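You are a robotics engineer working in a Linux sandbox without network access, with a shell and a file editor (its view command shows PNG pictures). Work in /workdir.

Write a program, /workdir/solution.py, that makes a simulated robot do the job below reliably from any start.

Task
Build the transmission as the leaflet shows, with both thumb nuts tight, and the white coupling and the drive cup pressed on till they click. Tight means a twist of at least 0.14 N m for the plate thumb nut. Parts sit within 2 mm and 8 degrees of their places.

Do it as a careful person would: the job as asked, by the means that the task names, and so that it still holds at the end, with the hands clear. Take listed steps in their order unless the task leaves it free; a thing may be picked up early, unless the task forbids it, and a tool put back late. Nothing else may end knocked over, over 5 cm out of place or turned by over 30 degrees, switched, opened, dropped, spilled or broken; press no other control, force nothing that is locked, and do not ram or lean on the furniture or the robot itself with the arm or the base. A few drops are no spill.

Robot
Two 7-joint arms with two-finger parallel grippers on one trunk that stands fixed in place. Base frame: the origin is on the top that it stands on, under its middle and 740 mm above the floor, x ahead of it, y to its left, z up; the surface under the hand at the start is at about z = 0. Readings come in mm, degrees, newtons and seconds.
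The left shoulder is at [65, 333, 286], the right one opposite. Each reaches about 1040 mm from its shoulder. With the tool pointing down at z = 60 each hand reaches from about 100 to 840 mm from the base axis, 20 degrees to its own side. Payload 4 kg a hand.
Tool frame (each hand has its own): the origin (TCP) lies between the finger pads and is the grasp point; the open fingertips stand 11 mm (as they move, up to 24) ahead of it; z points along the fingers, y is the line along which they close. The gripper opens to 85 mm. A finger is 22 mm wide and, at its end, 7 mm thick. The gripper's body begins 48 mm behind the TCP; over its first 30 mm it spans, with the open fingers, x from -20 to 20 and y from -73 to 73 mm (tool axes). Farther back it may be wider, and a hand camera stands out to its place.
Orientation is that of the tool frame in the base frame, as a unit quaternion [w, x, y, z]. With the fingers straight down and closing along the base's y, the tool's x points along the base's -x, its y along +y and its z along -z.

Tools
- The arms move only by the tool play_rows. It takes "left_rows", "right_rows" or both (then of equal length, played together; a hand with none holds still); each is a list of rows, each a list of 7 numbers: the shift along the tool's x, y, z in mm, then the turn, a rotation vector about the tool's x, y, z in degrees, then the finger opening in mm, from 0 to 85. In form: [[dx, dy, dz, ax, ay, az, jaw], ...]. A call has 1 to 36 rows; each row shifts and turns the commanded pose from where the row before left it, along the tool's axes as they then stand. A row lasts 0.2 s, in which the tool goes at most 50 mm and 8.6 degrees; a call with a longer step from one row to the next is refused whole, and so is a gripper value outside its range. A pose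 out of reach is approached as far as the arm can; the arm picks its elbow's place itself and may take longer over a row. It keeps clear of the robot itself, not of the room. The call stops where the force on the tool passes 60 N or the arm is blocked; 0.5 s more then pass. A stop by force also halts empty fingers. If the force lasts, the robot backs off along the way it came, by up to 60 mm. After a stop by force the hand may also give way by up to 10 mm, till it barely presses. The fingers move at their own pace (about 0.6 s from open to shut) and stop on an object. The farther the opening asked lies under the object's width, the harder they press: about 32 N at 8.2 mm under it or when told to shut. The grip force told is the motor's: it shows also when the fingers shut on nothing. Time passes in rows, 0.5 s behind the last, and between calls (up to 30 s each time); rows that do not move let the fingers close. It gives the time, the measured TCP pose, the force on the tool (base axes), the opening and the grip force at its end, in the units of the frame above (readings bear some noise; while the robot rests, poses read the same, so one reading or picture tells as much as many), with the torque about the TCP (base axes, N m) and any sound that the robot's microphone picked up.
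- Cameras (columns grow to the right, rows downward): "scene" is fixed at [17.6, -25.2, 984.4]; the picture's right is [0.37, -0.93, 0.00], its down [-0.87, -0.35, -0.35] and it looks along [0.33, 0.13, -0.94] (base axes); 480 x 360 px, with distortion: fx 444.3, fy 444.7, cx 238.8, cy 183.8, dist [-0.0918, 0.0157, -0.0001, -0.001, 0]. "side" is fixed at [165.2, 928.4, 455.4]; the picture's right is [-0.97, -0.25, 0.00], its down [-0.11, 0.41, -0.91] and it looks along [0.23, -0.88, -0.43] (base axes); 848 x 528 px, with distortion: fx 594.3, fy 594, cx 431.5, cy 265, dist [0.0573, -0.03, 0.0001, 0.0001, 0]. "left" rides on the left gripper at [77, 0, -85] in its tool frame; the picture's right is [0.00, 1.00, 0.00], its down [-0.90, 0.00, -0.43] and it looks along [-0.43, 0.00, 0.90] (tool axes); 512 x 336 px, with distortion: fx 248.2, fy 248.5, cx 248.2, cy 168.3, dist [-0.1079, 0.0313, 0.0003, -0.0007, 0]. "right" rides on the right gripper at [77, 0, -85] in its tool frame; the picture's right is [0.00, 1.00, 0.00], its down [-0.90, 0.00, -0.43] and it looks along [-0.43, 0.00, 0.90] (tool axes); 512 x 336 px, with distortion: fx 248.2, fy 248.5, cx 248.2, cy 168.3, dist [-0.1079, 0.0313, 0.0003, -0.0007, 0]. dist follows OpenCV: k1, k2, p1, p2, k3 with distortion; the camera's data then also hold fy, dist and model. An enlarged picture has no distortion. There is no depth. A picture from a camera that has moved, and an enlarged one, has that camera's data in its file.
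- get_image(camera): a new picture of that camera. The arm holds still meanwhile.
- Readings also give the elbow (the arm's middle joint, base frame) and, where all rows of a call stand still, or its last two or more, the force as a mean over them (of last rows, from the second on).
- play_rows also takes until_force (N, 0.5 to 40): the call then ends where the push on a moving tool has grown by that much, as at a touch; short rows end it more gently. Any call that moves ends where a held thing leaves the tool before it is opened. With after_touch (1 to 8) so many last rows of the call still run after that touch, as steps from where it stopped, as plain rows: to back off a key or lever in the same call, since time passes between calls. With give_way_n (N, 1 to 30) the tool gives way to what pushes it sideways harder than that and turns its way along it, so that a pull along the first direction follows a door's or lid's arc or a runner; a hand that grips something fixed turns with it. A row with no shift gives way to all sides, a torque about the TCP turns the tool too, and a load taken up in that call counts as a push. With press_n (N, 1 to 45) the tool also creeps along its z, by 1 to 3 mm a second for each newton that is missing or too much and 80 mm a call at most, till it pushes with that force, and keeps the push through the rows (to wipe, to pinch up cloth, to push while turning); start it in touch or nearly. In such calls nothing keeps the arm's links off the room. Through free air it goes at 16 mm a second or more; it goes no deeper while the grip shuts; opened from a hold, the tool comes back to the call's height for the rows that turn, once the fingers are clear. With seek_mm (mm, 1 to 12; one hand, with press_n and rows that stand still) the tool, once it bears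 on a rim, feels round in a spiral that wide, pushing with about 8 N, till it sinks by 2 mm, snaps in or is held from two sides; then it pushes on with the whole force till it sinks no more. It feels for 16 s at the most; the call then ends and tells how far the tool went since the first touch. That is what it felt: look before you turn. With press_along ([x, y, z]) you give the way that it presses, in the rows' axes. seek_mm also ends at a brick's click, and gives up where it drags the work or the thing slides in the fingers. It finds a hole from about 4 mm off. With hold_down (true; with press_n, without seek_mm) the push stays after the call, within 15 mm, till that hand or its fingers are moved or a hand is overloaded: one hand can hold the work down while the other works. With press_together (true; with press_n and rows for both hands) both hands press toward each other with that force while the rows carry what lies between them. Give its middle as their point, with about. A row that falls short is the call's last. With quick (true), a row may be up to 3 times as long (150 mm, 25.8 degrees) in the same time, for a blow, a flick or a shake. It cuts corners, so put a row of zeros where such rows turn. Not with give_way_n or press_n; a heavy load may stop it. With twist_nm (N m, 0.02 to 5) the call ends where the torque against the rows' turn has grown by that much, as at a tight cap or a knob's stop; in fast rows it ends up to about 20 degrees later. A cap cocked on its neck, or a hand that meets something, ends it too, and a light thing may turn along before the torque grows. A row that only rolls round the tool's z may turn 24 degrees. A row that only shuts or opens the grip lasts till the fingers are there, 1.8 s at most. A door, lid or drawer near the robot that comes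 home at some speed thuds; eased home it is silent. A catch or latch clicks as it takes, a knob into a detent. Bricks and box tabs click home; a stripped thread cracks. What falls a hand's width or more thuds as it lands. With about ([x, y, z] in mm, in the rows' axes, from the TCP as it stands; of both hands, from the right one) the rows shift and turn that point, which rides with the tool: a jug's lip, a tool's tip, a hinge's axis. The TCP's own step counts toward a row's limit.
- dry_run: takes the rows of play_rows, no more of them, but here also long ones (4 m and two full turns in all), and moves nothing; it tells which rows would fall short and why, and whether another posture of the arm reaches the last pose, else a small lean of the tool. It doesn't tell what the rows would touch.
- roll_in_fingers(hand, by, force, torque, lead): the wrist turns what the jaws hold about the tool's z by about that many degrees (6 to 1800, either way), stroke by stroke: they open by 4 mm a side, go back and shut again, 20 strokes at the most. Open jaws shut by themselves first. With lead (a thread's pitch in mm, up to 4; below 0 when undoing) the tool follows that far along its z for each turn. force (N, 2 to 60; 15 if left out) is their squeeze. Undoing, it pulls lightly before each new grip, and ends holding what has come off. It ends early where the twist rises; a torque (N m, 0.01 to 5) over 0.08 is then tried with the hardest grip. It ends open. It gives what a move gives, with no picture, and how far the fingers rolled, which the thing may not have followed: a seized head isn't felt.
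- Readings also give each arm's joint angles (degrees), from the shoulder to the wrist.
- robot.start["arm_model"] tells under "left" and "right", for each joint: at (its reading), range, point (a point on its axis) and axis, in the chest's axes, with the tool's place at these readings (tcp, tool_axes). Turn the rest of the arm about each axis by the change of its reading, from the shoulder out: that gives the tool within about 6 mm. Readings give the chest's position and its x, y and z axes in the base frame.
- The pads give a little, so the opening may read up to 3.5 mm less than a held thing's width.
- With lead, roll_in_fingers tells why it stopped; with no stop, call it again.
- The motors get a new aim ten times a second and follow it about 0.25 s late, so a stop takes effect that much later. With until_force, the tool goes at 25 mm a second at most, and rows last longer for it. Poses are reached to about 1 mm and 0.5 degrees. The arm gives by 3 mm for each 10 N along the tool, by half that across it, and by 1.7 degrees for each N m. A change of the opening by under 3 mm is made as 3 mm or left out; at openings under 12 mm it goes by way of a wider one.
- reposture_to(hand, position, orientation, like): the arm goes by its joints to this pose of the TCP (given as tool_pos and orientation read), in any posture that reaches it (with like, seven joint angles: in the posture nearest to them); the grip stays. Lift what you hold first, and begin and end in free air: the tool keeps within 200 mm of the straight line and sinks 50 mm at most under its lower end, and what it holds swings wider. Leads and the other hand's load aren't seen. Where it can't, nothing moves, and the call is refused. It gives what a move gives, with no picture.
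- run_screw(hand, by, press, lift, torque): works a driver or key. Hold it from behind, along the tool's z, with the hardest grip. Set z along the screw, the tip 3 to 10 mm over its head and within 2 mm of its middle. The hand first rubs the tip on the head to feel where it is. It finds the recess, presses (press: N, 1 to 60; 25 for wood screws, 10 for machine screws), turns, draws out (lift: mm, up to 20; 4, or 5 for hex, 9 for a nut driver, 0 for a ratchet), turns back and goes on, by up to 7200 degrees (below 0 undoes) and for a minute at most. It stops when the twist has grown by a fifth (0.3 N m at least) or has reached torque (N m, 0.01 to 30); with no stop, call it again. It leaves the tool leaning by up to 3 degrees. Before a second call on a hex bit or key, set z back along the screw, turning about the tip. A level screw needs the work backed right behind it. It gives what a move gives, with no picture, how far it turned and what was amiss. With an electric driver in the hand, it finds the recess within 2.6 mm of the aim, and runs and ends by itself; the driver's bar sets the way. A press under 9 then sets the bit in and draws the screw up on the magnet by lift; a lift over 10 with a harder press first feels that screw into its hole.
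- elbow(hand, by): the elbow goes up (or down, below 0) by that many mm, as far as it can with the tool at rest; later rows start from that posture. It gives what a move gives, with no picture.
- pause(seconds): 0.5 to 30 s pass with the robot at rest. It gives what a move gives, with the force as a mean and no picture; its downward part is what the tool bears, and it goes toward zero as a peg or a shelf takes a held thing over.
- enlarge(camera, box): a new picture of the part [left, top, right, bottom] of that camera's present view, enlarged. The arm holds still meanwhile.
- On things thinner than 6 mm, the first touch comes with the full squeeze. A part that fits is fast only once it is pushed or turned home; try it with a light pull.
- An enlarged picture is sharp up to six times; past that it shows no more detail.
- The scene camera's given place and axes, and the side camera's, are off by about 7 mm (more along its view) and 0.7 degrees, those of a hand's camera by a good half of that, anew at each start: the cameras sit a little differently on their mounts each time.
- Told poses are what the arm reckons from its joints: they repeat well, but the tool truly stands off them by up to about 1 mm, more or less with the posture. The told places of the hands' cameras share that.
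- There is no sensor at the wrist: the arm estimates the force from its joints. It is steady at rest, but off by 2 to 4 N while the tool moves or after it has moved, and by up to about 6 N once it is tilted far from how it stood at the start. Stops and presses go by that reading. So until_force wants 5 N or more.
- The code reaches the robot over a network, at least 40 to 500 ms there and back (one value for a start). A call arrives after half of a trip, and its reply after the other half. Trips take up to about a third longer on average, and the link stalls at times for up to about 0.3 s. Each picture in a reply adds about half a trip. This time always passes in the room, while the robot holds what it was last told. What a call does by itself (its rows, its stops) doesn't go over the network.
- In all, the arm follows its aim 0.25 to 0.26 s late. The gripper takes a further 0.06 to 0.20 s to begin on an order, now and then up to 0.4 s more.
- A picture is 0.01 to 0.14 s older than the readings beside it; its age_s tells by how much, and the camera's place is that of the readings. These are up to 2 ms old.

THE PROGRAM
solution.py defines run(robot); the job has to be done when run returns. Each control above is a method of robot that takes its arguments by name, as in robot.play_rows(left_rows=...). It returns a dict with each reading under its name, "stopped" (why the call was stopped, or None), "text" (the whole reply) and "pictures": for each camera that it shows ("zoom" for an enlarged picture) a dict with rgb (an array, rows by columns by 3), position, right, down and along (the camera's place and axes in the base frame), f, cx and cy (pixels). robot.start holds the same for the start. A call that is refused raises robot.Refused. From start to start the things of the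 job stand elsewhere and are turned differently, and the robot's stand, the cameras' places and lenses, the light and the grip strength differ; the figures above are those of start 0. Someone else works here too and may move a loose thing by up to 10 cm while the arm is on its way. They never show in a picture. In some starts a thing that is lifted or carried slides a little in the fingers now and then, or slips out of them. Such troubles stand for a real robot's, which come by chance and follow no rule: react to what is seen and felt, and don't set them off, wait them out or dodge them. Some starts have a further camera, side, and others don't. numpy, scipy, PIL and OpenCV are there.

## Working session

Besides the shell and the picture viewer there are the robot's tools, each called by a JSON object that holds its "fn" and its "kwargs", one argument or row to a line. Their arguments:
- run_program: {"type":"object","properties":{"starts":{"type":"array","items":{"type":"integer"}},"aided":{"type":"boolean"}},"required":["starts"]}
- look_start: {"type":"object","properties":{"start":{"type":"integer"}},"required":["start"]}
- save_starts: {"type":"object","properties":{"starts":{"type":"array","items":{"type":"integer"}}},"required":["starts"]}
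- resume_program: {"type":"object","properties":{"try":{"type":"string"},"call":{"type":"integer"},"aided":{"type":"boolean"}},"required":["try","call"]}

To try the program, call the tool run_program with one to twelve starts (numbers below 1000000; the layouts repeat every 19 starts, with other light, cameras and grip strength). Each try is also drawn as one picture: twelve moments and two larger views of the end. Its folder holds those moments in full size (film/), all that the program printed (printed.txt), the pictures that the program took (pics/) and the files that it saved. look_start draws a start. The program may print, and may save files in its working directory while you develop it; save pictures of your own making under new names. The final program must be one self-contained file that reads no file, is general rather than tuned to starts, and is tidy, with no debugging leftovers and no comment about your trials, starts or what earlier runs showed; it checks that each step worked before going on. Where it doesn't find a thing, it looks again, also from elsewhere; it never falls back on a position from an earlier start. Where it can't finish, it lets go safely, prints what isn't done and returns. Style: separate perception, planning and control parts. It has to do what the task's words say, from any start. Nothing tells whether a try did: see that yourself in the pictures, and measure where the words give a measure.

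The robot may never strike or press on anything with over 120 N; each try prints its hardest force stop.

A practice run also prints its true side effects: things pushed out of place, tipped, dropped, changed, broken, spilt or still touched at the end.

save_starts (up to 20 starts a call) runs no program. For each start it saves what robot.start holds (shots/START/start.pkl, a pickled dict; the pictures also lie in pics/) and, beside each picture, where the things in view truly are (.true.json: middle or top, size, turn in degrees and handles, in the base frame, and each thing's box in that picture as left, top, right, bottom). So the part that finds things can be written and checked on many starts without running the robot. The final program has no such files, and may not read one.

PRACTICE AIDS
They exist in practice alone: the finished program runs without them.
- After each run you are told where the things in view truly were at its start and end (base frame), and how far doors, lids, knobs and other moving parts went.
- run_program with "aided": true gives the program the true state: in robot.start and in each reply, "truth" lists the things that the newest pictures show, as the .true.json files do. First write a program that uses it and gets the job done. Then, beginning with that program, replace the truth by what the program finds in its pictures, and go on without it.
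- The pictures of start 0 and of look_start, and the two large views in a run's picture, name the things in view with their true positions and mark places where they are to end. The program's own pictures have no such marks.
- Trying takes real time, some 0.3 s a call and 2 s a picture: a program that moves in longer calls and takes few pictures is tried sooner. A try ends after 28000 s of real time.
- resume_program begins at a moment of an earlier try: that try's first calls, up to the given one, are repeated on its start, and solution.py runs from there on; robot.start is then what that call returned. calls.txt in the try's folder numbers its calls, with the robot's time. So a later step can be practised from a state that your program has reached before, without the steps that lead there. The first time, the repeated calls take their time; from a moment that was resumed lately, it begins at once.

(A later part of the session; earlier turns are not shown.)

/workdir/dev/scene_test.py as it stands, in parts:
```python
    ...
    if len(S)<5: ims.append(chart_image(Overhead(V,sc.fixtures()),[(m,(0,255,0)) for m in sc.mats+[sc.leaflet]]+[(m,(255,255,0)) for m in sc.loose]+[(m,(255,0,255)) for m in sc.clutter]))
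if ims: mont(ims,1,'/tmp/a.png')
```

{"fn": "run_program", "kwargs": {
  "starts": [0,21,23,25],
  "aided": true
}}

```text
start 0: the program crashed; ended at 540 s after 356 calls; force stops 0; side effects: none; picture: runs/014_start0/film.png
truly, at the start (base frame, mm): transmission base middle [336.0, 82.0, 35.0], turned -87.0 degrees; sealed bearing middle [296.0, 375.0, 18.0], turned -90.0 degrees; sealed bearing middle [296.0, 319.0, 18.0], turned -90.0 degrees; sealed bearing middle [296.0, 263.0, 18.0], turned -90.0 degrees; sealed bearing middle [244.0, 375.0, 18.0], turned -90.0 degrees; sealed bearing middle [244.0, 319.0, 18.0], turned -90.0 degrees; sealed bearing middle [244.0, 263.0, 18.0], turned -90.0 degrees; small gear middle [530.0, 352.0, 28.0], turned -75.0 degrees; idler gear middle [178.0, 469.0, 24.0], turned 87.0 degrees; large gear middle [376.0, 227.0, 35.0], turned -164.0 degrees; pillar sleeve middle [205.0, 227.0, 23.0], turned 164.0 degrees; pillar sleeve middle [105.0, 228.0, 16.0], turned 18.0 degrees; upper plate middle [398.0, -151.0, 19.0], turned -90.0 degrees; plate thumb nut middle [205.0, -18.0, 7.0], turned 27.0 degrees; plate thumb nut middle [184.0, 85.0, 7.0], turned -22.0 degrees; motor coupling middle [242.0, 47.0, 8.0], turned 118.0 degrees
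truly, at the end (base frame, mm): transmission base middle [336.0, 82.0, 35.0], turned -87.0 degrees; sealed bearing middle [296.0, 375.0, 18.0], turned -90.0 degrees; sealed bearing middle [334.0, 121.0, 24.0], turned -105.0 degrees; sealed bearing middle [337.0, 54.0, 24.0], turned -105.0 degrees; sealed bearing middle [244.0, 375.0, 18.0], turned -90.0 degrees; sealed bearing middle [335.0, 94.0, 24.0], turned -104.0 degrees; sealed bearing middle [199.0, 59.0, 4.0], turned -87.0 degrees; small gear middle [334.0, 121.0, 46.0], turned -105.0 degrees; idler gear middle [335.0, 94.0, 42.0], turned -3.0 degrees; large gear middle [336.0, 54.0, 46.0], turned 166.0 degrees; pillar sleeve middle [332.0, 156.0, 40.0], turned 149.0 degrees; pillar sleeve middle [339.0, 8.0, 40.0], turned 1.0 degrees; upper plate middle [336.0, 82.0, 59.0], turned -88.0 degrees; plate thumb nut middle [205.0, -18.0, 7.0], turned 27.0 degrees; plate thumb nut middle [184.0, 85.0, 7.0], turned -22.0 degrees; motor coupling middle [238.0, 40.0, 8.0], turned 119.0 degrees
 d051 0.1s [ 399.46 -151.19   15.2 ] lean 0.1 hd -90.0 moved [0.23 0.24 0.46] s0.81 truth[upper plate d[ 1.47 -0.18  0.2 ] tilt0]
[324 t501]   hand d052 0.2s foot [ 0.15 -0.02 20.46] change [ 0.43 -0.02  0.59] [-0.15 -0.25  0.08] s0.84
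[328 t506]   base d053 0.3s [337.35  82.07   0.08] lean 0.3 hd -87.5 moved [0.04 0.4  0.25]
[328 t506]   seat  [337.08  82.04  55.1 ] lean 0.3 hd -87.5 vs base [-0.01 -0.04  0.02]
[332 t509]   hand d054 0.2s foot [ 0.11 -0.   20.43] change [-0.04  0.01 -0.04] [-0.14  0.04 -0.03] s0.87
[332 t509]   seat d055 [337.08  82.04  55.1 ] lean 0.3 hd -87.5 vs base [-0.01 -0.04  0.02]
   over -0.4373017358448479 [0.1  0.42]
[340 t520]   slot d056 0.3s off [-0.16 -0.01 -0.36] lean 0.5 s0.83 truth[upper plate d[ 1.11  0.25 -0.27] tilt0]
[340 t520] PLAN upper motor bearing 1.2s right from [243.3  262.25  17.62] lean 0 tilt 0 w 22 open 38 cost 0.8 
[345 t526]   again bearing d057 0.1s [245.57 262.79  14.26] lean 0.0 hd -0.0 moved [2.26 0.55 0.14] s0.84 truth[sealed bearing d[ 1.57 -0.21 -0.24] tilt0]
[353 t535]   hand d058 0.1s foot [ 0.32  0.09 26.14] change [0.37 0.09 0.11] [-0.   -0.13  0.  ] s0.92
Traceback (most recent call last):
  File "solution.py", line 1893, in run
    else: _run(robot)
          ~~~~^^^^^^^
  File "solution.py", line 1772, in run
    job.build()
    ~~~~~~~~~^^
  File "solution.py", line 1765, in build
    self.step(slot)
    ~~~~~~~~~^^^^^^
  File "solution.py", line 1878, in step
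    return _step(self, slot)
  File "solution.py", line 1760, in step
    handling.fit()
    ~~~~~~~~~~~~^^
  File "solution.py", line 1682, in fit
    views = self.crew.look(arm, self.hover(plan.place), face)
  File "solution.py", line 1613, in look
    return [arm.look_at(points) for _ in self.visit(arm, poses)]
                                         ~~~~~~~~~~^^^^^^^^^^^^
  File "solution.py", line 1601, in visit
    self.travel(arm, pose, joints)
    ~~~~~~~~~~~^^^^^^^^^^^^^^^^^^^
  File "solution.py", line 1592, in travel
    arm.go(goal, 30)
    ~~~~~~^^^^^^^^^^
  File "solution.py", line 1495, in go
    raise Trouble(f"the {self.hand} arm was stopped: {stopped}")
<run_path>.Trouble: the right arm was stopped: stopped in row 7 (right hand): the held thing left the tool; the commanded pose is now the measured one

start 21: the program crashed; ended at 237 s after 148 calls; force stops 0; side effects: none; picture: runs/014_start21/film.png
truly, at the start (base frame, mm): transmission base middle [284.0, 24.0, 35.0], turned -99.0 degrees; sealed bearing middle [246.0, 325.0, 18.0], turned -90.0 degrees; sealed bearing middle [246.0, 269.0, 18.0], turned -90.0 degrees; sealed bearing middle [246.0, 213.0, 18.0], turned -90.0 degrees; sealed bearing middle [194.0, 325.0, 18.0], turned -90.0 degrees; sealed bearing middle [194.0, 269.0, 18.0], turned -90.0 degrees; sealed bearing middle [194.0, 213.0, 18.0], turned -90.0 degrees; small gear middle [233.0, 398.0, 28.0], turned 37.0 degrees; idler gear middle [466.0, 284.0, 24.0], turned 146.0 degrees; large gear middle [67.0, 173.0, 28.0], turned 155.0 degrees; pillar sleeve middle [137.0, 136.0, 16.0], turned -19.0 degrees; pillar sleeve middle [306.0, 358.0, 23.0], turned 95.0 degrees; upper plate middle [348.0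, -201.0, 19.0], turned -90.0 degrees; plate thumb nut middle [187.0, -60.0, 7.0], turned 127.0 degrees; plate thumb nut middle [174.0, -261.0, 14.0], turned 14.0 degrees; motor coupling middle [397.0, -11.0, 8.0], turned -34.0 degrees
truly, at the end (base frame, mm): transmission base middle [284.0, 24.0, 35.0], turned -99.0 degrees; sealed bearing middle [257.0, 10.0, 28.0], turned -138.0 degrees; sealed bearing middle [285.0, 35.0, 24.0], turned -107.0 degrees; sealed bearing middle [246.0, 213.0, 18.0], turned -90.0 degrees; sealed bearing middle [194.0, 325.0, 18.0], turned -90.0 degrees; sealed bearing middle [194.0, 269.0, 18.0], turned -90.0 degrees; sealed bearing middle [290.0, 63.0, 24.0], turned -105.0 degrees; small gear middle [233.0, 398.0, 28.0], turned 37.0 degrees; idler gear middle [466.0, 284.0, 24.0], turned 146.0 degrees; large gear middle [67.0, 173.0, 28.0], turned 155.0 degrees; pillar sleeve middle [137.0, 136.0, 16.0], turned -19.0 degrees; pillar sleeve middle [306.0, 358.0, 23.0], turned 95.0 degrees; upper plate middle [348.0, -201.0, 19.0], turned -90.0 degrees; plate thumb nut middle [187.0, -60.0, 7.0], turned 127.0 degrees; plate thumb nut middle [174.0, -261.0, 14.0], turned 14.0 degrees; motor coupling middle [397.0, -11.0, 8.0], turned -34.0 degrees
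 [244.69 266.99  13.49] lean 0.1 hd 0.0 moved [ 1.32 -2.39 -0.48] s0.86 truth[sealed bearing d[-1.31 -2.01 -1.01] tilt0]
[114 t198]   hand d010 0.1s foot [ 0.76  0.17 26.4 ] change [ 0.09  0.17 -0.29] [ 0.   -0.07  0.  ] s0.88
[118 t203]   base d011 0.3s [281.9   22.51  -0.85] lean 0.4 hd -99.3 moved [-0.42  0.14 -0.89]
[118 t203]   seat  [283.67  33.5   19.07] lean 0.4 hd -99.3 vs base [-0.01  0.01 -0.02]
[122 t206]   hand d012 0.1s foot [ 0.83  0.2  26.23] change [ 0.07  0.03 -0.18] [ 0.   -0.28  0.  ] s0.91
[122 t206]   seat d013 [283.67  33.5   19.06] lean 0.4 hd -99.3 vs base [-0.01  0.01 -0.02]
   over 2.21965887750299 [ 0.34 -0.36]
[130 t215]   slot d014 0.1s off [0.61 0.56 1.28] lean 0.9 s0.89 truth[sealed bearing d[-0.82 -2.17 -0.13] tilt0]
[130 t215] PLAN lower axle bearing 1.5s right from [244.53 325.6   17.5 ] lean 0 tilt 0 w 22 open 38 cost 0.8 
[135 t222]   again bearing d015 0.1s [245.39 322.99  14.05] lean 0.0 hd -0.0 moved [ 0.86 -2.61  0.05] s0.86 truth[sealed bearing d[-0.61 -2.01 -0.45] tilt0]
[143 t230]   hand d016 0.1s foot [-0.1   0.11 27.45] change [0.42 0.11 0.45] [-0.17 -0.54 -0.  ] s0.84
[147 t236]   base d017 0.2s [282.41  22.33  -0.04] lean 0.5 hd -99.4 moved [ 0.51 -0.18  0.81]
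[147 t236]   seat  [277.62  -6.14  20.16] lean 0.5 hd -99.4 vs base [-0.01 -0.01 -0.01]
Traceback (most recent call last):
  File "solution.py", line 1893, in run
    else: _run(robot)
          ~~~~^^^^^^^
  File "solution.py", line 1772, in run
    job.build()
    ~~~~~~~~~^^
  File "solution.py", line 1765, in build
    self.step(slot)
    ~~~~~~~~~^^^^^^
  File "solution.py", line 1878, in step
    return _step(self, slot)
  File "solution.py", line 1760, in step
    handling.fit()
    ~~~~~~~~~~~~^^
  File "solution.py", line 1688, in fit
    self.crew.travel(arm, self.tool_for(seat, plan.place.rise), plan.place.joints)
    ~~~~~~~~~~~~~~~~^^^^^^^^^^^^^^^^^^^^^^^^^^^^^^^^^^^^^^^^^^^^^^^^^^^^^^^^^^^^^^
  File "solution.py", line 1592, in travel
    arm.go(goal, 30)
    ~~~~~~^^^^^^^^^^
  File "solution.py", line 1495, in go
    raise Trouble(f"the {self.hand} arm was stopped: {stopped}")
<run_path>.Trouble: the right arm was stopped: stopped in row 1 (right hand): the held thing left the tool; the commanded pose is now the measured one

start 23: the program crashed; ended at 1061 s after 535 calls; force stops 0; side effects: none; picture: runs/014_start23/film.png
truly, at the start (base frame, mm): transmission base middle [283.0, 25.0, 35.0], turned -97.0 degrees; sealed bearing middle [246.0, 325.0, 18.0], turned -90.0 degrees; sealed bearing middle [246.0, 269.0, 18.0], turned -90.0 degrees; sealed bearing middle [246.0, 213.0, 18.0], turned -90.0 degrees; sealed bearing middle [194.0, 325.0, 18.0], turned -90.0 degrees; sealed bearing middle [194.0, 269.0, 18.0], turned -90.0 degrees; sealed bearing middle [194.0, 213.0, 18.0], turned -90.0 degrees; small gear middle [155.0, 77.0, 28.0], turned -36.0 degrees; idler gear middle [195.0, 419.0, 24.0], turned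 -93.0 degrees; large gear middle [333.0, 237.0, 35.0], turned 96.0 degrees; pillar sleeve middle [118.0, 123.0, 16.0], turned 43.0 degrees; pillar sleeve middle [507.0, 298.0, 16.0], turned 128.0 degrees; upper plate middle [348.0, -201.0, 19.0], turned -90.0 degrees; plate thumb nut middle [225.0, -292.0, 14.0], turned -27.0 degrees; plate thumb nut middle [236.0, -230.0, 14.0], turned 178.0 degrees; motor coupling middle [380.0, -36.0, 8.0], turned -107.0 degrees
truly, at the end (base frame, mm): transmission base middle [283.0, 25.0, 35.0], turned -97.0 degrees; sealed bearing middle [288.0, 64.0, 24.0], turned -106.0 degrees; sealed bearing middle [285.0, 36.0, 62.0], turned -105.0 degrees; sealed bearing middle [288.0, 64.0, 62.0], turned -107.0 degrees; sealed bearing middle [280.0, -3.0, 62.0], turned -120.0 degrees; sealed bearing middle [279.0, -3.0, 24.0], turned -106.0 degrees; sealed bearing middle [285.0, 36.0, 24.0], turned -103.0 degrees; small gear middle [288.0, 65.0, 46.0], turned -50.0 degrees; idler gear middle [285.0, 36.0, 42.0], turned -109.0 degrees; large gear middle [280.0, -3.0, 46.0], turned 80.0 degrees; pillar sleeve middle [293.0, 99.0, 39.0], turned 12.0 degrees; pillar sleeve middle [273.0, -48.0, 39.0], turned 98.0 degrees; upper plate middle [284.0, 25.0, 59.0], turned -97.0 degrees; plate thumb nut middle [274.0, -48.0, 69.0], turned -171.0 degrees; plate thumb nut middle [293.0, 99.0, 69.0], turned 34.0 degrees; motor coupling middle [375.0, 30.0, 8.0], turned -160.0 degrees
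, 0.865, -0.001, 0.502]
right_ft_force: [1.2, 0.6, -1.6]
right_mean force: [1.25, 0.66, -1.7]
right_ft_torque: [-0.1, -0.67, -0.14]
right_grip_width: 31.0
right_grasp_force: 0.1
right_joint angles: [1.5, -10.0, 1.0, 68.2, 0.7, 61.7, -0.4]
right_elbow: [-13.0, -337.0, 700.0]
left joints allow a turn about the tool's z of: [280.0, -200.0]
chest position: [0.1, 0.0, 285.9]
chest axes: [[1.0, 0.0, 0.0002], [0.0, 1.0, 0.0], [-0.0002, 0.0, 1.0]]
heard: snap
   over -0.42926829396742505
t: 1039.1
left_tool_pos: [279.8, -4.3, 98.7]
left_orientation: [-0.002, 0.992, -0.13, 0.0]
left_ft_force: [-0.8, 4.2, 29.2]
left_mean force: [-1.04, 3.59, 26.98]
left_ft_torque: [0.13, 0.11, 0.14]
left_grip_width: 16.9
left_grasp_force: 29.7
left_joint angles: [55.3, 29.1, -1.8, 112.2, 1.6, 38.8, -43.1]
left_elbow: [181.0, 165.0, 652.8]
right_tool_pos: [522.2, -329.5, 712.3]
right_orientation: [0.0, 0.865, -0.001, 0.502]
right_ft_force: [1.3, 0.6, -1.6]
right_mean force: [1.25, 0.66, -1.68]
right_ft_torque: [-0.09, -0.68, -0.14]
right_grip_width: 31.0
right_grasp_force: 0.0
right_joint angles: [1.5, -10.0, 1.0, 68.2, 0.7, 61.7, -0.4]
right_elbow: [-13.0, -337.0, 700.0]
left joints allow a turn about the tool's z of: [280.0, -200.0]
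chest position: [-0.0, 0.0, 285.9]
chest axes: [[1.0, 0.0, 0.0003], [0.0, 1.0, 0.0], [-0.0003, 0.0, 1.0]]
   over -1.227525601718952
[523 t1045]   slot d092 0.1s off [0.09 0.17 1.12] lean 1.4 s0.82 
[523 t1045] PLAN coupling 1.3s left from [377.62 -34.11   6.66] lean 0 tilt 0 w 16 open 32 cost 0.5 
[528 t1053]   again coupling d093 0.1s [380.66 -34.77  -0.48] lean 0.0 hd 0.0 moved [ 3.04 -0.65 -0.19] s0.69 truth[motor coupling d[ 0.66  1.23 -1.53] tilt0]
Traceback (most recent call last):
  File "solution.py", line 1893, in run
    else: _run(robot)
          ~~~~^^^^^^^
  File "solution.py", line 1772, in run
    job.build()
    ~~~~~~~~~^^
  File "solution.py", line 1765, in build
    self.step(slot)
    ~~~~~~~~~^^^^^^
  File "solution.py", line 1878, in step
    return _step(self, slot)
  File "solution.py", line 1759, in step
    handling.take()
    ~~~~~~~~~~~~~^^
  File "solution.py", line 1662, in take
    raise Trouble(f"the fingers did not shut on the {self.kind.name}")
<run_path>.Trouble: the fingers did not shut on the coupling

start 25: the program crashed; ended at 877 s after 479 calls; force stops 0; side effects: gb nut0 is still touched; picture: runs/014_start25/film.png
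truly, at the start (base frame, mm): transmission base middle [316.0, 44.0, 35.0], turned -82.0 degrees; sealed bearing middle [296.0, 325.0, 18.0], turned -90.0 degrees; sealed bearing middle [296.0, 269.0, 18.0], turned -90.0 degrees; sealed bearing middle [296.0, 213.0, 18.0], turned -90.0 degrees; sealed bearing middle [244.0, 325.0, 18.0], turned -90.0 degrees; sealed bearing middle [244.0, 269.0, 18.0], turned -90.0 degrees; sealed bearing middle [244.0, 213.0, 18.0], turned -90.0 degrees; small gear middle [98.0, 213.0, 28.0], turned -15.0 degrees; idler gear middle [521.0, 329.0, 24.0], turned 58.0 degrees; large gear middle [189.0, 2.0, 28.0], turned -19.0 degrees; pillar sleeve middle [383.0, 345.0, 23.0], turned 16.0 degrees; pillar sleeve middle [227.0, 99.0, 16.0], turned -179.0 degrees; upper plate middle [398.0, -201.0, 19.0], turned -90.0 degrees; plate thumb nut middle [520.0, -203.0, 7.0], turned 70.0 degrees; plate thumb nut middle [135.0, -74.0, 7.0], turned -59.0 degrees; motor coupling middle [415.0, -34.0, 8.0], turned -179.0 degrees
truly, at the end (base frame, mm): transmission base middle [316.0, 44.0, 35.0], turned -82.0 degrees; sealed bearing middle [314.0, 54.0, 24.0], turned -91.0 degrees; sealed bearing middle [311.0, 82.0, 62.0], turned -104.0 degrees; sealed bearing middle [320.0, 14.0, 24.0], turned -97.0 degrees; sealed bearing middle [311.0, 83.0, 24.0], turned -96.0 degrees; sealed bearing middle [314.0, 54.0, 62.0], turned -90.0 degrees; sealed bearing middle [320.0, 15.0, 63.0], turned -100.0 degrees; small gear middle [311.0, 83.0, 46.0], turned -42.0 degrees; idler gear middle [314.0, 54.0, 42.0], turned 39.0 degrees; large gear middle [320.0, 14.0, 46.0], turned -4.0 degrees; pillar sleeve middle [306.0, 117.0, 39.0], turned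 -32.0 degrees; pillar sleeve middle [326.0, -29.0, 40.0], turned -164.0 degrees; upper plate middle [316.0, 43.0, 59.0], turned -82.0 degrees; plate thumb nut middle [521.0, -204.0, 104.0], turned 68.0 degrees; plate thumb nut middle [305.0, 117.0, 69.0], turned -169.0 degrees; motor coupling middle [415.0, -34.0, 8.0], turned -179.0 degrees
 -336.9, 700.0]
chest position: [-0.2, -0.1, 285.8]
chest axes: [[1.0, 0.0, 0.0], [0.0, 1.0, 0.0], [0.0, 0.0, 1.0]]
fingers rolled: 900.0
strokes: 6
   over -0.1729816288189312
t: 837.2
left_tool_pos: [304.3, 118.3, 92.7]
left_orientation: [0.011, -0.297, 0.955, -0.017]
left_ft_force: [0.2, -0.4, 0.7]
left_mean force: [0.34, -0.28, 0.69]
left_ft_torque: [-0.19, 0.17, -0.02]
left_grip_width: 28.5
left_grasp_force: 0.0
left_joint angles: [8.5, 28.9, -42.9, 127.7, 37.1, 33.6, 66.4]
left_elbow: [258.2, 307.9, 656.0]
right_tool_pos: [520.3, -328.2, 712.2]
right_orientation: [0.0, 0.866, 0.0, 0.499]
right_ft_force: [1.3, -0.6, 0.4]
right_mean force: [1.34, -0.58, 0.35]
right_ft_torque: [0.27, -0.01, 0.29]
right_grip_width: 30.7
right_grasp_force: 0.0
right_joint angles: [1.6, -10.1, 1.0, 68.0, 0.7, 62.2, -0.6]
right_elbow: [-14.2, -336.9, 700.0]
chest position: [-0.2, -0.1, 285.8]
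chest axes: [[1.0, 0.0, 0.0], [0.0, 1.0, 0.0], [0.0, 0.0, 1.0]]
fingers rolled: 109.0
strokes: 3
stopped: the twist at the wrist rose to the torque asked for
   over -0.5698356222518868
[463 t844]   slot d080 0.1s off [-0.22 -0.18  0.91] lean 0.5 s0.65 truth[plate thumb nut d[-0.1  -0.64  0.97] tilt0]
[463 t844] PLAN thumb nut at the axle end 10.8s right from [ 522.95 -203.81    6.63] lean 0 tilt -22 w 20 open 36 cost 6.8 RELAY
[471 t869]   again thumb nut d081 0.1s [ 525.11 -203.17   -3.57] lean 0.0 hd 0.0 moved [ 2.15  0.64 -3.46] s0.58 truth[plate thumb nut d[ 5.1  -0.17 -3.82] tilt0]
[479 t876]   hand d082 0.0s foot [ 6.85 -0.1  29.64] change [-1.19 -0.1  -1.05] [ 0.01  0.12 -0.  ] s0.57
Traceback (most recent call last):
  File "solution.py", line 1893, in run
    else: _run(robot)
          ~~~~^^^^^^^
  File "solution.py", line 1772, in run
    job.build()
    ~~~~~~~~~^^
  File "solution.py", line 1765, in build
    self.step(slot)
    ~~~~~~~~~^^^^^^
  File "solution.py", line 1878, in step
    return _step(self, slot)
  File "solution.py", line 1760, in step
    handling.fit()
    ~~~~~~~~~~~~^^
  File "solution.py", line 1681, in fit
    face = apply(scene.base, grid(span(80, 20), span(28, 14), (LOWER_TOP, slot.mouth)))
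                                                                          ^^^^^^^^^^
AttributeError: 'NoneType' object has no attribute 'mouth'
```

```bash
cd /workdir/runs; f(){ grep -v '^\(left\|right\|chest\|t:\)' $1/printed.txt | cut -c1-210; }; f 014_start23 | grep -v "^  File\|^    [a-z~^r]"; sed -n '/roll_in/p' 014_start23/log.txt 014_start25/log.txt | cut -c1-400
```

```text
[58 t83]   cal d001 6 [280.98  26.15  -0.  ] lean 0.0 hd -96.9 [-0.68  1.16  2.96 -0.15  0.11 -0.43] mount [ 76.92  -0.04 -84.4 ] bias [-0.91  0.46  0.01]
[71 t123]   cal d002 6 [282.91  26.46  -0.  ] lean 0.0 hd -97.4 [ 0.26  0.36  3.46 -0.34 -0.17  0.07] mount [ 76.93  -0.03 -84.93] bias [ 0.5   0.83 -0.04]
[71 t123]   scene -568.0 680.0 640.0 [('upper plate', [346.0, -199.0, 19.0], 0, 0.83), ('bearing', [247.0, 326.0, 18.0], 0, 0.76), ('bearing', [195.0, 271.0, 18.0], 0, 0.75), ('bearing', [194.0, 215.0, 18.0], 0
[71 t123] PLAN lower motor bearing 1.0s right from [246.5  326.39  17.98] lean 0 tilt 0 w 22 open 38 cost 2.3 
[77 t169]   again bearing d003 0.1s [244.18 325.66  14.07] lean 0.0 hd 0.0 moved [-2.33 -0.73 -0.42] s0.79 truth[sealed bearing d[-1.82  0.66 -0.43] tilt0]
[85 t177]   hand d004 0.1s foot [ 0.11 -0.04 25.96] change [-0.16 -0.04 -0.37] [ 0.14 -0.36  0.  ] s0.92
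[89 t184]   base d005 0.2s [281.13  26.28   0.07] lean 0.1 hd -96.9 moved [-1.78 -0.17  0.07]
[89 t184]   seat  [285.76  64.99  20.03] lean 0.1 hd -96.9 vs base [-0.01 -0.03 -0.01]
[93 t187]   hand d006 0.1s foot [ 0.16 -0.06 25.95] change [ 0.05 -0.02 -0.01] [0.11 0.07 0.  ] s0.86
[93 t187]   seat d007 [285.97  64.93  20.15] lean 0.1 hd -97.0 vs base [ 0.19 -0.1   0.11]
   over 2.223102285091091 [0.22 0.07]
[101 t196]   slot d008 0.1s off [-0.43  0.26  0.36] lean 0.8 s0.87 truth[sealed bearing d[-1.94  1.46 -0.1 ] tilt0]
[101 t196] PLAN lower idler bearing 1.7s right from [194.36 214.6   17.66] lean 0 tilt 0 w 22 open 38 cost 0.8 
[106 t202]   again bearing d009 0.1s [192.21 213.39  12.96] lean 0.0 hd 0.0 moved [-2.15 -1.21 -1.19] s0.82 truth[sealed bearing d[-1.78  0.39 -1.54] tilt0]
[114 t210]   hand d010 0.1s foot [ 0.09 -0.09 26.13] change [-0.2  -0.09 -0.39] [ 0.01 -0.42 -0.  ] s0.89
[118 t215]   base d011 0.2s [280.9   26.35  -0.2 ] lean 0.2 hd -97.0 moved [-0.23  0.07 -0.27]
[118 t215]   seat  [282.18  37.3   19.8 ] lean 0.2 hd -97.0 vs base [0.01 0.   0.01]
[122 t218]   hand d012 0.1s foot [ 0.15 -0.07 26.07] change [ 0.06  0.02 -0.06] [0.05 0.15 0.  ] s0.90
[122 t218]   seat d013 [282.17  37.3   19.79] lean 0.2 hd -97.0 vs base [ 0.   -0.01  0.01]
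   over 2.7524959159302433 [ 0.37 -0.45]
the right tool went since the first touch: [-0.6, -0.8, 0.2]
   over 2.457677178767245
[131 t244]   slot d014 0.1s off [0.34 0.08 1.07] lean 0.4 s0.92 truth[sealed bearing d[-1.8   0.98  0.36] tilt0]
[131 t244] PLAN lower axle bearing 0.9s right from [194.51 270.59  17.8 ] lean 0 tilt 0 w 22 open 38 cost 1.4 
[137 t254]   again bearing d015 0.1s [191.91 269.76  13.35] lean 0.0 hd 0.0 moved [-2.6  -0.83 -0.95] s0.72 truth[sealed bearing d[-2.09  0.76 -1.15] tilt0]
[145 t263]   hand d016 0.1s foot [ 0.39 -0.05 26.11] change [ 0.28 -0.05 -0.59] [ 0.04 -0.24 -0.  ] s0.91
[149 t268]   base d017 0.1s [281.42  26.11   0.19] lean 0.2 hd -97.0 moved [ 0.52 -0.24  0.39]
[149 t268]   seat  [277.81  -2.65  20.15] lean 0.3 hd -97.0 vs base [ 0.01  0.04 -0.  ]
[153 t270]   hand d018 0.1s foot [ 0.57 -0.05 25.81] change [ 0.19 -0.   -0.29] [ 0.03 -0.02  0.  ] s0.88
[153 t270]   seat d019 [277.8   -2.68  20.15] lean 0.3 hd -97.0 vs base [-0.01  0.01  0.  ]
   over 2.3616280945933 [-0.26 -0.  ]
[161 t280]   slot d020 0.1s off [-0.44 -0.35 -0.32] lean 1.7 s0.78 truth[sealed bearing d[-1.46  0.89 -0.67] tilt0]
[161 t280] PLAN small gear 1.0s right from [154.54  78.07  27.61] lean 0 tilt 0 w 7.5 open 23.5 cost 0.0 
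[166 t286]   again small gear d021 0.1s [153.41  76.98  -0.04] lean 0.1 hd -0.0 moved [-1.15 -1.11  0.35] s0.51 truth[small gear d[-1.62 -0.04 -0.04] tilt0]
[174 t295]   hand d022 0.1s foot [ 0.27 -0.11 63.65] change [ 0.13 -0.11 -0.11] [ 0.05 -0.04 -0.  ] s0.46
[178 t299]   base d023 0.1s [281.62  26.12   0.5 ] lean 0.2 hd -97.0 moved [0.2  0.01 0.3 ]
[178 t299]   seat  [286.34  65.01  18.76] lean 0.2 hd -97.0 vs base [ 0.04  0.22 -0.14]
[182 t301]   hand d024 0.1s foot [ 0.32  0.09 63.58] change [ 0.05  0.2  -0.07] [-0.14  0.    0.  ] s0.43
[182 t301]   seat d025 [286.32  65.07  18.84] lean 0.2 hd -97.0 vs base [ 0.02  0.29 -0.07]
   over -0.49547959086690696 [-0.04  0.1 ]
[190 t311]   slot d026 0.1s off [-0.21 -0.31  0.53] lean 0.3 s0.60 truth[small gear d[-0.99  0.2   1.43] tilt0]
[190 t311] PLAN idler gear 2.1s right from [195.43 419.99  24.03] lean 0 tilt 15 w 7.5 open 23.5 cost 4.0 
[195 t324]   again idler gear d027 0.5s [192.67 419.52   0.28] lean 0.1 hd -0.0 moved [-2.78 -0.47  0.25] s0.37 truth[idler gear d[-2.35  0.52  0.28] tilt0]
[203 t334]   hand d028 0.1s foot [-9.38 -0.21 59.91] change [-0.13 -0.21 -0.3 ] [ 0.06 -0.19  0.03] s0.43
[207 t342]   base d029 0.3s [281.08  26.43   0.31] lean 0.2 hd -97.0 moved [-0.54  0.31 -0.18]
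[207 t342]   seat  [282.11  37.28  18.78] lean 0.2 hd -97.0 vs base [-0.24 -0.04  0.14]
[211 t345]   hand d030 0.1s foot [-8.96 -0.18 59.51] change [ 0.43  0.04 -0.4 ] [0.07 0.13 0.04] s0.45
[211 t345]   seat d031 [282.11  37.28  18.78] lean 0.2 hd -97.0 vs base [-0.24 -0.04  0.14]
   over 1.3344012351987615 [0.25 0.06]
[219 t354]   slot d032 0.1s off [ 0.59  0.1  -0.32] lean 0.2 s0.50 truth[idler gear d[-1.55  0.73  0.31] tilt0]
[219 t354] PLAN large gear 1.1s right from [333.26 238.31  35.21] lean 0 tilt 0 w 7.5 open 23.5 cost 0.0 
[224 t361]   again large gear d033 0.4s [331.03 238.13   7.31] lean 0.1 hd 0.0 moved [-2.27 -0.19  0.1 ] s0.42 truth[large gear d[-2.01  1.12  0.31] tilt0]
[232 t370]   hand d034 0.1s foot [ 0.19 -0.15 64.23] change [-0.19 -0.15 -0.29] [ 0.06 -0.15 -0.  ] s0.47
[236 t376]   base d035 0.1s [280.8   26.21  -0.39] lean 0.2 hd -96.9 moved [-0.28 -0.21 -0.7 ]
[236 t376]   seat  [277.31  -2.24  18.11] lean 0.2 hd -96.9 vs base [0.06 0.33 0.2 ]
[240 t379]   hand d036 0.1s foot [ 0.25 -0.17 64.22] change [ 0.06 -0.02 -0.01] [ 0.04  0.03 -0.  ] s0.49
[240 t379]   seat d037 [277.31  -2.24  18.11] lean 0.2 hd -96.9 vs base [0.06 0.33 0.2 ]
   over 0.39090754519961735 [-0.11 -0.17]
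[248 t389]   slot d038 0.1s off [-0.04  0.25  0.43] lean 0.1 s0.50 truth[large gear d[-1.55  0.47  0.33] tilt0]
[248 t389] PLAN sleeve at the motor end 0.6s right from [118.5  124.32  15.42] lean 0 tilt 0 w 15.5 open 31.5 cost 0.1 
[253 t394]   again sleeve d039 0.1s [116.62 123.1    1.42] lean 0.1 hd -0.0 moved [-1.89 -1.24  1.5 ] s0.69 truth[pillar sleeve d[-1.39  0.08  0.92] tilt0]
[261 t403]   hand d040 0.0s foot [ 0.08  0.01 41.37] change [ 0.35  0.01 -0.06] [-0.13  0.15 -0.  ] s0.81
[265 t407]   base d041 0.3s [281.06  26.37  -0.21] lean 0.1 hd -97.0 moved [0.27 0.16 0.18]
[265 t407]   seat  [290.01  99.87  23.7 ] lean 0.1 hd -97.0 vs base [ 0.    0.01 -0.01]
[269 t410]   hand d042 0.0s foot [ 0.23  0.05 41.3 ] change [ 0.15  0.03 -0.07] [-0.07  0.24  0.  ] s0.73
[269 t410]   seat d043 [290.06  99.85  23.72] lean 0.1 hd -97.0 vs base [ 0.05 -0.01  0.01]
   over 1.0011595858780886 [ 0.47 -0.  ]
[277 t423]   slot d044 0.1s off [-0.38  0.51  1.39] lean 0.8 s0.78 truth[pillar sleeve d[-1.47  0.97  0.6 ] tilt0]
[277 t423] PLAN sleeve at the axle end 5.3s left from [506.73 299.33  15.49] lean 0 tilt -10 w 15.5 open 31.5 cost 4.9 
[284 t441]   again sleeve d045 0.1s [507.61 298.83   0.4 ] lean 0.1 hd 0.0 moved [ 0.91 -0.49  0.41] s0.67 truth[pillar sleeve d[ 0.64  0.83 -0.1 ] tilt0]
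[292 t450]   hand d046 0.0s foot [ 2.89  0.24 41.3 ] change [0.04 0.24 0.11] [-0.14  0.2   0.05] s0.80
[297 t458]   base d047 0.3s [283.05  26.61  -0.14] lean 0.2 hd -97.4 moved [1.99 0.23 0.06]
[297 t458]   seat  [273.38 -46.76  23.92] lean 0.2 hd -97.4 vs base [-0.01 -0.01  0.02]
[301 t461]   hand d048 0.0s foot [ 2.97  0.27 41.31] change [0.08 0.03 0.01] [-0.09  0.12  0.03] s0.80
[301 t461]   seat d049 [273.44 -46.88  23.97] lean 0.2 hd -97.4 vs base [ 0.06 -0.14  0.07]
   over 0.30752509752774415 [ 0.18 -0.57]
[309 t474]   slot d050 0.1s off [ 0.7   0.14 -0.06] lean 0.2 s0.72 truth[pillar sleeve d[ 0.39  0.55 -0.65] tilt0]
[309 t474] PLAN upper plate 0.1s left from [ 345.72 -198.87   19.38] lean 0 tilt 0 w 56 open 72 cost 1.2 
[314 t481]   again upper plate d051 0.1s [ 348.47 -200.02   14.53] lean 0.2 hd -90.1 moved [ 2.77 -1.15 -0.85] s0.83 truth[upper plate d[ 0.49  0.97 -0.47] tilt0]
[322 t489]   hand d052 0.2s foot [ 0.11  0.1  19.53] change [-0.19  0.1  -0.02] [-0.07 -0.12  0.07] s0.85
[326 t494]   base d053 0.3s [283.12  26.42  -0.47] lean 0.2 hd -97.4 moved [ 0.07 -0.18 -0.32]
[326 t494]   seat  [282.95  26.4   54.53] lean 0.2 hd -97.4 vs base [-0.   -0.02 -0.  ]
[330 t497]   hand d054 0.2s foot [ 0.09  0.08 19.55] change [-0.02 -0.03  0.02] [-0.08  0.18 -0.  ] s0.88
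[330 t497]   seat d055 [282.95  26.4   54.53] lean 0.2 hd -97.4 vs base [-0.   -0.02 -0.  ]
   over 0.4940083881304389 [ 0.37 -0.03]
[338 t508]   slot d056 0.3s off [-0.09  0.52 -0.4 ] lean 0.7 s0.85 truth[upper plate d[ 0.52  1.45 -0.87] tilt0]
[338 t508] PLAN upper motor bearing 1.4s right from [246.29 214.46  17.69] lean 0 tilt 0 w 22 open 38 cost 2.3 
[344 t524]   again bearing d057 0.1s [244.38 213.95  15.12] lean 0.0 hd -0.0 moved [-1.92 -0.51  0.92] s0.83 truth[sealed bearing d[-1.62  0.95  0.62] tilt0]
[352 t532]   hand d058 0.1s foot [-0.1  -0.03 27.05] change [-0.19 -0.03  0.1 ] [ 0.01 -0.24 -0.  ] s0.92
[356 t537]   base d059 0.2s [281.64  26.59   0.22] lean 0.2 hd -97.1 moved [-1.48  0.17  0.69]
[356 t537]   seat  [286.28  65.27  59.25] lean 0.2 hd -97.1 vs base [ 0.   -0.01  0.  ]
[360 t540]   hand d060 0.1s foot [ 0.03 -0.04 26.87] change [ 0.12 -0.01 -0.19] [0.02 0.11 0.  ] s0.87
[360 t540]   seat d061 [286.38  65.18  59.22] lean 0.2 hd -97.1 vs base [ 0.11 -0.09 -0.03]
   over 1.2317378828301742 [-0.11  0.2 ]
[368 t549]   slot d062 0.1s off [-0.21  0.03  0.09] lean 1.5 s0.82 truth[sealed bearing d[-1.63  1.56 -0.17] tilt0]
[368 t549] PLAN upper idler bearing 0.8s right from [246.41 270.42  17.81] lean 0 tilt 0 w 22 open 38 cost 0.8 
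[373 t555]   again bearing d063 0.1s [244.12 269.81  14.22] lean 0.0 hd 0.0 moved [-2.29 -0.61 -0.08] s0.75 truth[sealed bearing d[-1.88  0.81 -0.28] tilt0]
[381 t564]   hand d064 0.1s foot [-0.1  -0.04 26.94] change [-0.25 -0.04  0.12] [-0.01 -0.2   0.  ] s0.91
[385 t569]   base d065 0.2s [281.61  26.65  -0.08] lean 0.1 hd -97.0 moved [-0.03  0.07 -0.3 ]
[385 t569]   seat  [282.88  37.52  58.92] lean 0.1 hd -97.0 vs base [-0.   -0.01 -0.  ]
[389 t571]   hand d066 0.1s foot [ 0.03 -0.04 26.77] change [ 0.13 -0.   -0.16] [0.  0.2 0. ] s0.89
[389 t571]   seat d067 [282.9   37.42  58.89] lean 0.1 hd -97.0 vs base [ 0.02 -0.11 -0.04]
   over 1.64939644757672 [0.06 0.  ]
[397 t581]   slot d068 0.1s off [0.35 0.01 0.62] lean 0.6 s0.82 truth[sealed bearing d[-1.13  1.21  0.05] tilt0] truth[upper plate d[-0.13 11.21  4.05] tilt0]
[397 t581] PLAN upper axle bearing 6.1s right from [194.67 326.55  18.01] lean 0 tilt -5 w 22 open 38 cost 4.3 
[402 t594]   again bearing d069 0.1s [191.64 325.68  13.32] lean 0.0 hd -0.0 moved [-3.02 -0.87 -1.19] s0.68 truth[sealed bearing d[-2.36  0.68 -1.18] tilt0]
[410 t602]   hand d070 0.1s foot [ 0.43 -0.   28.19] change [ 0.32 -0.   -0.35] [-0.06 -0.28  0.01] s0.90
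[414 t608]   base d071 0.1s [281.92  26.42   0.17] lean 0.1 hd -97.0 moved [ 0.3  -0.24  0.25]
[414 t608]   seat  [278.31  -2.45  59.07] lean 0.1 hd -97.1 vs base [ 0.02 -0.01 -0.06]
[418 t610]   hand d072 0.1s foot [ 0.61  0.01 27.98] change [ 0.19  0.01 -0.21] [-0.03  0.31  0.01] s0.91
[418 t610]   seat d073 [278.31  -2.51  59.11] lean 0.1 hd -97.1 vs base [ 0.02 -0.07 -0.02]
   over 0.980421751631738 [-0.13 -0.17]
[426 t620]   slot d074 0.1s off [ 0.45 -0.81 -0.47] lean 0.6 s0.78 truth[sealed bearing d[-1.54  0.25 -0.85] tilt0]
[426 t620] PLAN thumb nut at the motor end 0.6s left from [ 234.42 -228.63   14.1 ] lean 0 tilt 0 w 20 open 36 cost 1.7 
[432 t631]   again thumb nut d075 0.1s [ 236.19 -229.1     6.63] lean 0.0 hd -0.0 moved [ 1.77 -0.47 -0.72] s0.56 truth[plate thumb nut d[ 0.19  0.9  -0.62] tilt0]
[440 t640]   hand d076 0.0s foot [-1.67  0.16 30.36] change [-1.33  0.16  0.76] [ 0.01 -1.82 -0.  ] s0.41
[444 t644]   base d077 0.1s [283.53  26.57  -0.04] lean 0.3 hd -97.5 moved [ 1.61  0.15 -0.2 ]
[444 t644]   seat  [292.6   99.43  63.4 ] lean 0.3 hd -97.5 vs base [-0.48 -0.25  0.12]
[448 t646]   hand d078 0.0s foot [-2.37  0.25 31.37] change [-0.71  0.09  1.01] [ 0.02 -0.57  0.  ] s0.54
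[448 t646]   seat d079 [292.61  99.49  63.43] lean 0.3 hd -97.5 vs base [-0.47 -0.19  0.15]
   over 2.897289741675081 [-0.57 -0.31]
fingers rolled: 990.0
strokes: 6
   over 1.3105811776315335
fingers rolled: 900.0
strokes: 6
   over 0.017766316902608992
fingers rolled: 71.0
strokes: 3
stopped: the twist at the wrist rose to the torque asked for
   over -0.15598441141548847
[459 t816]   slot d080 0.1s off [ 0.1   0.08 -0.57] lean 0.5 s0.72 truth[plate thumb nut d[0.15 0.52 0.47] tilt0]
[459 t816] PLAN thumb nut at the axle end 0.5s left from [ 223.8  -290.59   13.96] lean 0 tilt 0 w 20 open 36 cost 0.0 
[464 t823]   again thumb nut d081 0.1s [ 225.13 -291.16    7.19] lean 0.0 hd 0.0 moved [ 1.33 -0.56 -0.02] s0.53 truth[plate thumb nut d[ 0.13  0.85 -0.06] tilt0]
[472 t831]   hand d082 0.0s foot [-1.44  0.19 30.58] change [-1.27  0.19  0.93] [ 0.   -1.24  0.  ] s0.47
[476 t837]   base d083 0.1s [283.93  26.54   0.38] lean 0.2 hd -97.7 moved [ 0.4  -0.03  0.42]
[476 t837]   seat  [273.32 -47.02  63.02] lean 0.2 hd -97.7 vs base [-0.6   0.   -0.08]
[480 t839]   hand d084 0.0s foot [-2.24  0.19 31.41] change [-0.81 -0.    0.83] [ 0.01 -0.98  0.  ] s0.54
[480 t839]   seat d085 [273.33 -46.99  63.02] lean 0.2 hd -97.7 vs base [-0.59  0.04 -0.07]
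   over 3.2816178031254353 [-0.67 -0.17]
fingers rolled: 980.0
strokes: 6
   over 2.0909074850628926
fingers rolled: 900.0
strokes: 6
   over 0.10118942396230324
fingers rolled: 109.0
strokes: 3
stopped: the twist at the wrist rose to the torque asked for
   over 0.19770135720428783
[491 t1009]   slot d086 0.1s off [ 0.39 -0.18 -0.03] lean 0.5 s0.70 truth[plate thumb nut d[-0.3   0.68  0.81] tilt0]
[491 t1009] PLAN drive cup 0.6s left from [ 266.76 -234.57   17.76] lean 0 tilt 0 w 18 open 34 cost 0.0 
[496 t1015]   again drive cup d087 0.1s [ 268.12 -235.23    7.32] lean 0.1 hd -0.0 moved [ 1.36 -0.68  0.06] s0.63 
[504 t1024]   hand d088 0.0s foot [ 0.65  0.24 33.86] change [-0.25  0.24  0.45] [ 0.04  0.52 -0.  ] s0.77
[508 t1029]   base d089 0.1s [283.91  26.51  -0.44] lean 0.3 hd -97.6 moved [-0.01 -0.03 -0.82]
[508 t1029]   seat  [279.61  -2.48  65.87] lean 0.3 hd -97.6 vs base [-0.24 -0.03  0.12]
[512 t1031]   hand d090 0.0s foot [ 0.54  0.26 34.03] change [-0.11  0.02  0.17] [ 0.   0.1 -0. ] s0.75
[512 t1031]   seat d091 [279.56  -2.51  65.88] lean 0.3 hd -97.6 vs base [-0.29 -0.06  0.13]
   over 1.7705265769808136 [ 0.67 -0.22]
   over 1.4705265769808165
heard: snap
   over -0.42926829396742505
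   over -1.227525601718952
[523 t1045]   slot d092 0.1s off [0.09 0.17 1.12] lean 1.4 s0.82 
[523 t1045] PLAN coupling 1.3s left from [377.62 -34.11   6.66] lean 0 tilt 0 w 16 open 32 cost 0.5 
[528 t1053]   again coupling d093 0.1s [380.66 -34.77  -0.48] lean 0.0 hd 0.0 moved [ 3.04 -0.65 -0.19] s0.69 truth[motor coupling d[ 0.66  1.23 -1.53] tilt0]
Traceback (most recent call last):
<run_path>.Trouble: the fingers did not shut on the coupling
451 t713.4 roll_in_fingers left   {'by': 1440, 'force': 15, 'torque': 0.2, 'lead': 1.0} -> [292.2  98.3  96.1] F[-0.6  0.  -0.1] M[-0.03 -0.23  0.08] w28.4 {'fingers rolled': 990.0, 'strokes': 6}
452 t783.2 roll_in_fingers left   {'by': 1440, 'force': 15, 'torque': 0.2, 'lead': 1.0} -> [292.4  98.5  94.8] F[ 0.2 -1.2 -1.2] M[ 0.21  0.05 -0.05] w28.4 {'fingers rolled': 900.0, 'strokes': 6}
453 t806.1 roll_in_fingers left   {'by': 1440, 'force': 15, 'torque': 0.2, 'lead': 1.0} -> [292.5  99.1  94.6] F[-0.1 -0.3 -0.2] M[ 0.05 -0.1  -0.04] w28.4 {'stopped': 'the twist at the wrist rose to the torque asked for', 'fingers rolled': 71.0, 'strokes': 3}
483 t904.5 roll_in_fingers left   {'by': 1440, 'force': 15, 'torque': 0.2, 'lead': 1.0} -> [273.  -47.8  96.5] F[ 0.4 -1.7  1.2] M[ 0.26 -0.11  0.06] w30.2 {'fingers rolled': 980.0, 'strokes': 6}
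484 t975.4 roll_in_fingers left   {'by': 1440, 'force': 15, 'torque': 0.2, 'lead': 1.0} -> [273.1 -47.9  94.5] F[-0.5 -0.2 -0.7] M[-0.1  -0.34  0.06] w28.4 {'fingers rolled': 900.0, 'strokes': 6}
485 t999.4 roll_in_fingers left   {'by': 1440, 'force': 15, 'torque': 0.2, 'lead': 1.0} -> [272.8 -48.   94.6] F[1.2 0.1 0.4] M[0.04 0.07 0.11] w28.4 {'stopped': 'the twist at the wrist rose to the torque asked for', 'fingers rolled': 109.0, 'strokes': 3}
455 t742.4 roll_in_fingers left   {'by': 1440, 'force': 15, 'torque': 0.2, 'lead': 1.0} -> [304.6 118.1  95. ] F[-1.1 -1.9  1.8] M[ 0.06 -0.14  0.  ] w28.5 {'fingers rolled': 960.0, 'strokes': 6}
456 t813.0 roll_in_fingers left   {'by': 1440, 'force': 15, 'torque': 0.2, 'lead': 1.0} -> [304.6 117.7  93.1] F[ 0.1 -1.2  0.4] M[ 0.01 -0.07  0.01] w28.5 {'fingers rolled': 900.0, 'strokes': 6}
457 t837.2 roll_in_fingers left   {'by': 1440, 'force': 15, 'torque': 0.2, 'lead': 1.0} -> [304.3 118.3  92.7] F[ 0.2 -0.4  0.7] M[-0.19  0.17 -0.02] w28.5 {'stopped': 'the twist at the wrist rose to the torque asked for', 'fingers rolled': 109.0, 'strokes': 3}
```

```bash
cd /workdir/runs/014_start23; cat > /workdir/dev/show.py <<'EOF'
import cv2,numpy as np,sys,glob
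# usage: show.py cols files...   (tiles of 512x336)
cols=int(sys.argv[1]); tiles=[]
for a in sys.argv[2:]:
    for f in sorted(glob.glob(a if '.' in a.split('/')[-1] else a+'*.jpg')):
        im=cv2.imread(f)
        parts=[im[:,k:k+512] for k in range(0,im.shape[1],512)] if f.endswith('jpg') and im.shape[0]==336 else [cv2.resize(im,(512,336))]
        for t in parts:
            t=t.copy(); cv2.putText(t,f.split('/')[-1][:14],(4,16),0,.55,(0,255,255),1); tiles.append(t)
while len(tiles)%cols: tiles.append(np.zeros_like(tiles[0]))
cv2.imwrite('/tmp/a.png',np.vstack([np.hstack(tiles[k:k+cols]) for k in range(0,len(tiles),cols)]))
EOF
python3 /workdir/dev/show.py 3 d075 d078 d080 d090 d092 d091 d093 pics/$(ls pics | grep png | tail -1); tail -8 log.txt | cut -c1-250; grep -n "press_n" log.txt | cut -c1-330
```

```text
525 t1051.5 reposture_to left   {} -> [313.  -72.8 126.3] F[-0.2  0.4 -1.2] M[-0.14 -0.12  0.04] w32.0 {}
527 t1052.9 play_rows left [72.27 19.03 -0.2   0.   -0.    0.01] 32.0 {} -> [376.7 -35.3 127.1] F[-1.4 -1.2 -0.9] M[ 0.16 -0.27  0.  ] w32.0 {}
529 t1054.0 play_rows left [ 1.86  2.63  0.32 -0.06  0.06  0.01] 32.0 {} -> [379.8 -35.4 126.4] F[-0.5 -1.  -0.6] M[ 0.11 -0.24  0.13] w32.0 {}
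530 t1055.5 play_rows left [ 0.    0.06 83.59 -0.01  0.    0.01] 32.0 {} -> [380.2 -35.5  43. ] F[ 1.1 -1.5 -1.8] M[ 0.18 -0.05  0.01] w32.0 {}
532 t1057.3 play_rows left [-0.04  0.01 16.71 -0.04  0.01  0.01] 32.0 {'until_force': 6.0} -> [379.9 -35.1  26.2] F[1.4 0.3 0.2] M[-0.08  0.14  0.11] w32.0 {}
533 t1058.5 play_rows left [0. 0. 0. 0. 0. 0.] 7.0 {} -> [379.8 -35.   26.2] F[1.5 0.4 0.3] M[-0.1   0.16  0.14] w6.1 {}
534 t1059.8 play_rows left [0. 0. 0. 0. 0. 0.] 32.0 {} -> [379.8 -35.   26.1] F[1.5 0.2 0.3] M[-0.09  0.16  0.12] w32.0 {}
535 t1061.4 play_rows left [   0.07    0.03 -100.29    0.     -0.      0.  ] 32.0 {} -> [380.1 -34.6 127.9] F[ 1.5 -1.1 -0.3] M[ 0.1  -0.08 -0.01] w32.0 {}
63:125 t238.7 play_rows right [0. 0. 0. 0. 0. 0.] 13.0 {'press_n': 8, 'seek_mm': 3} -> [282.9  35.8  48.3] F[0.8 0.6 6. ] M[ 0.03  0.03 -0.06] w21.2 {'the right tool went since the first touch': [-0.6, -0.8, 0.2]}
323:515 t1036.7 play_rows left [0. 0. 0. 0. 0. 0.] 9.0 {'press_n': 12} -> [279.7  -4.1 101.4] F[ 0.   0.2 12.3] M[0.07 0.11 0.18] w16.9 {}
324:516 t1037.9 play_rows left [0. 0. 0. 0. 0. 0.] 9.0 {'press_n': 20} -> [280.   -3.9  99.5] F[-0.9  1.9 16.9] M[0.01 0.06 0.13] w16.9 {'heard': 'snap'}
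325:517 t1039.1 play_rows left [0. 0. 0. 0. 0. 0.] 9.0 {'press_n': 30} -> [279.8  -4.3  98.7] F[-0.8  4.2 29.2] M[0.13 0.11 0.14] w16.9 {}
```

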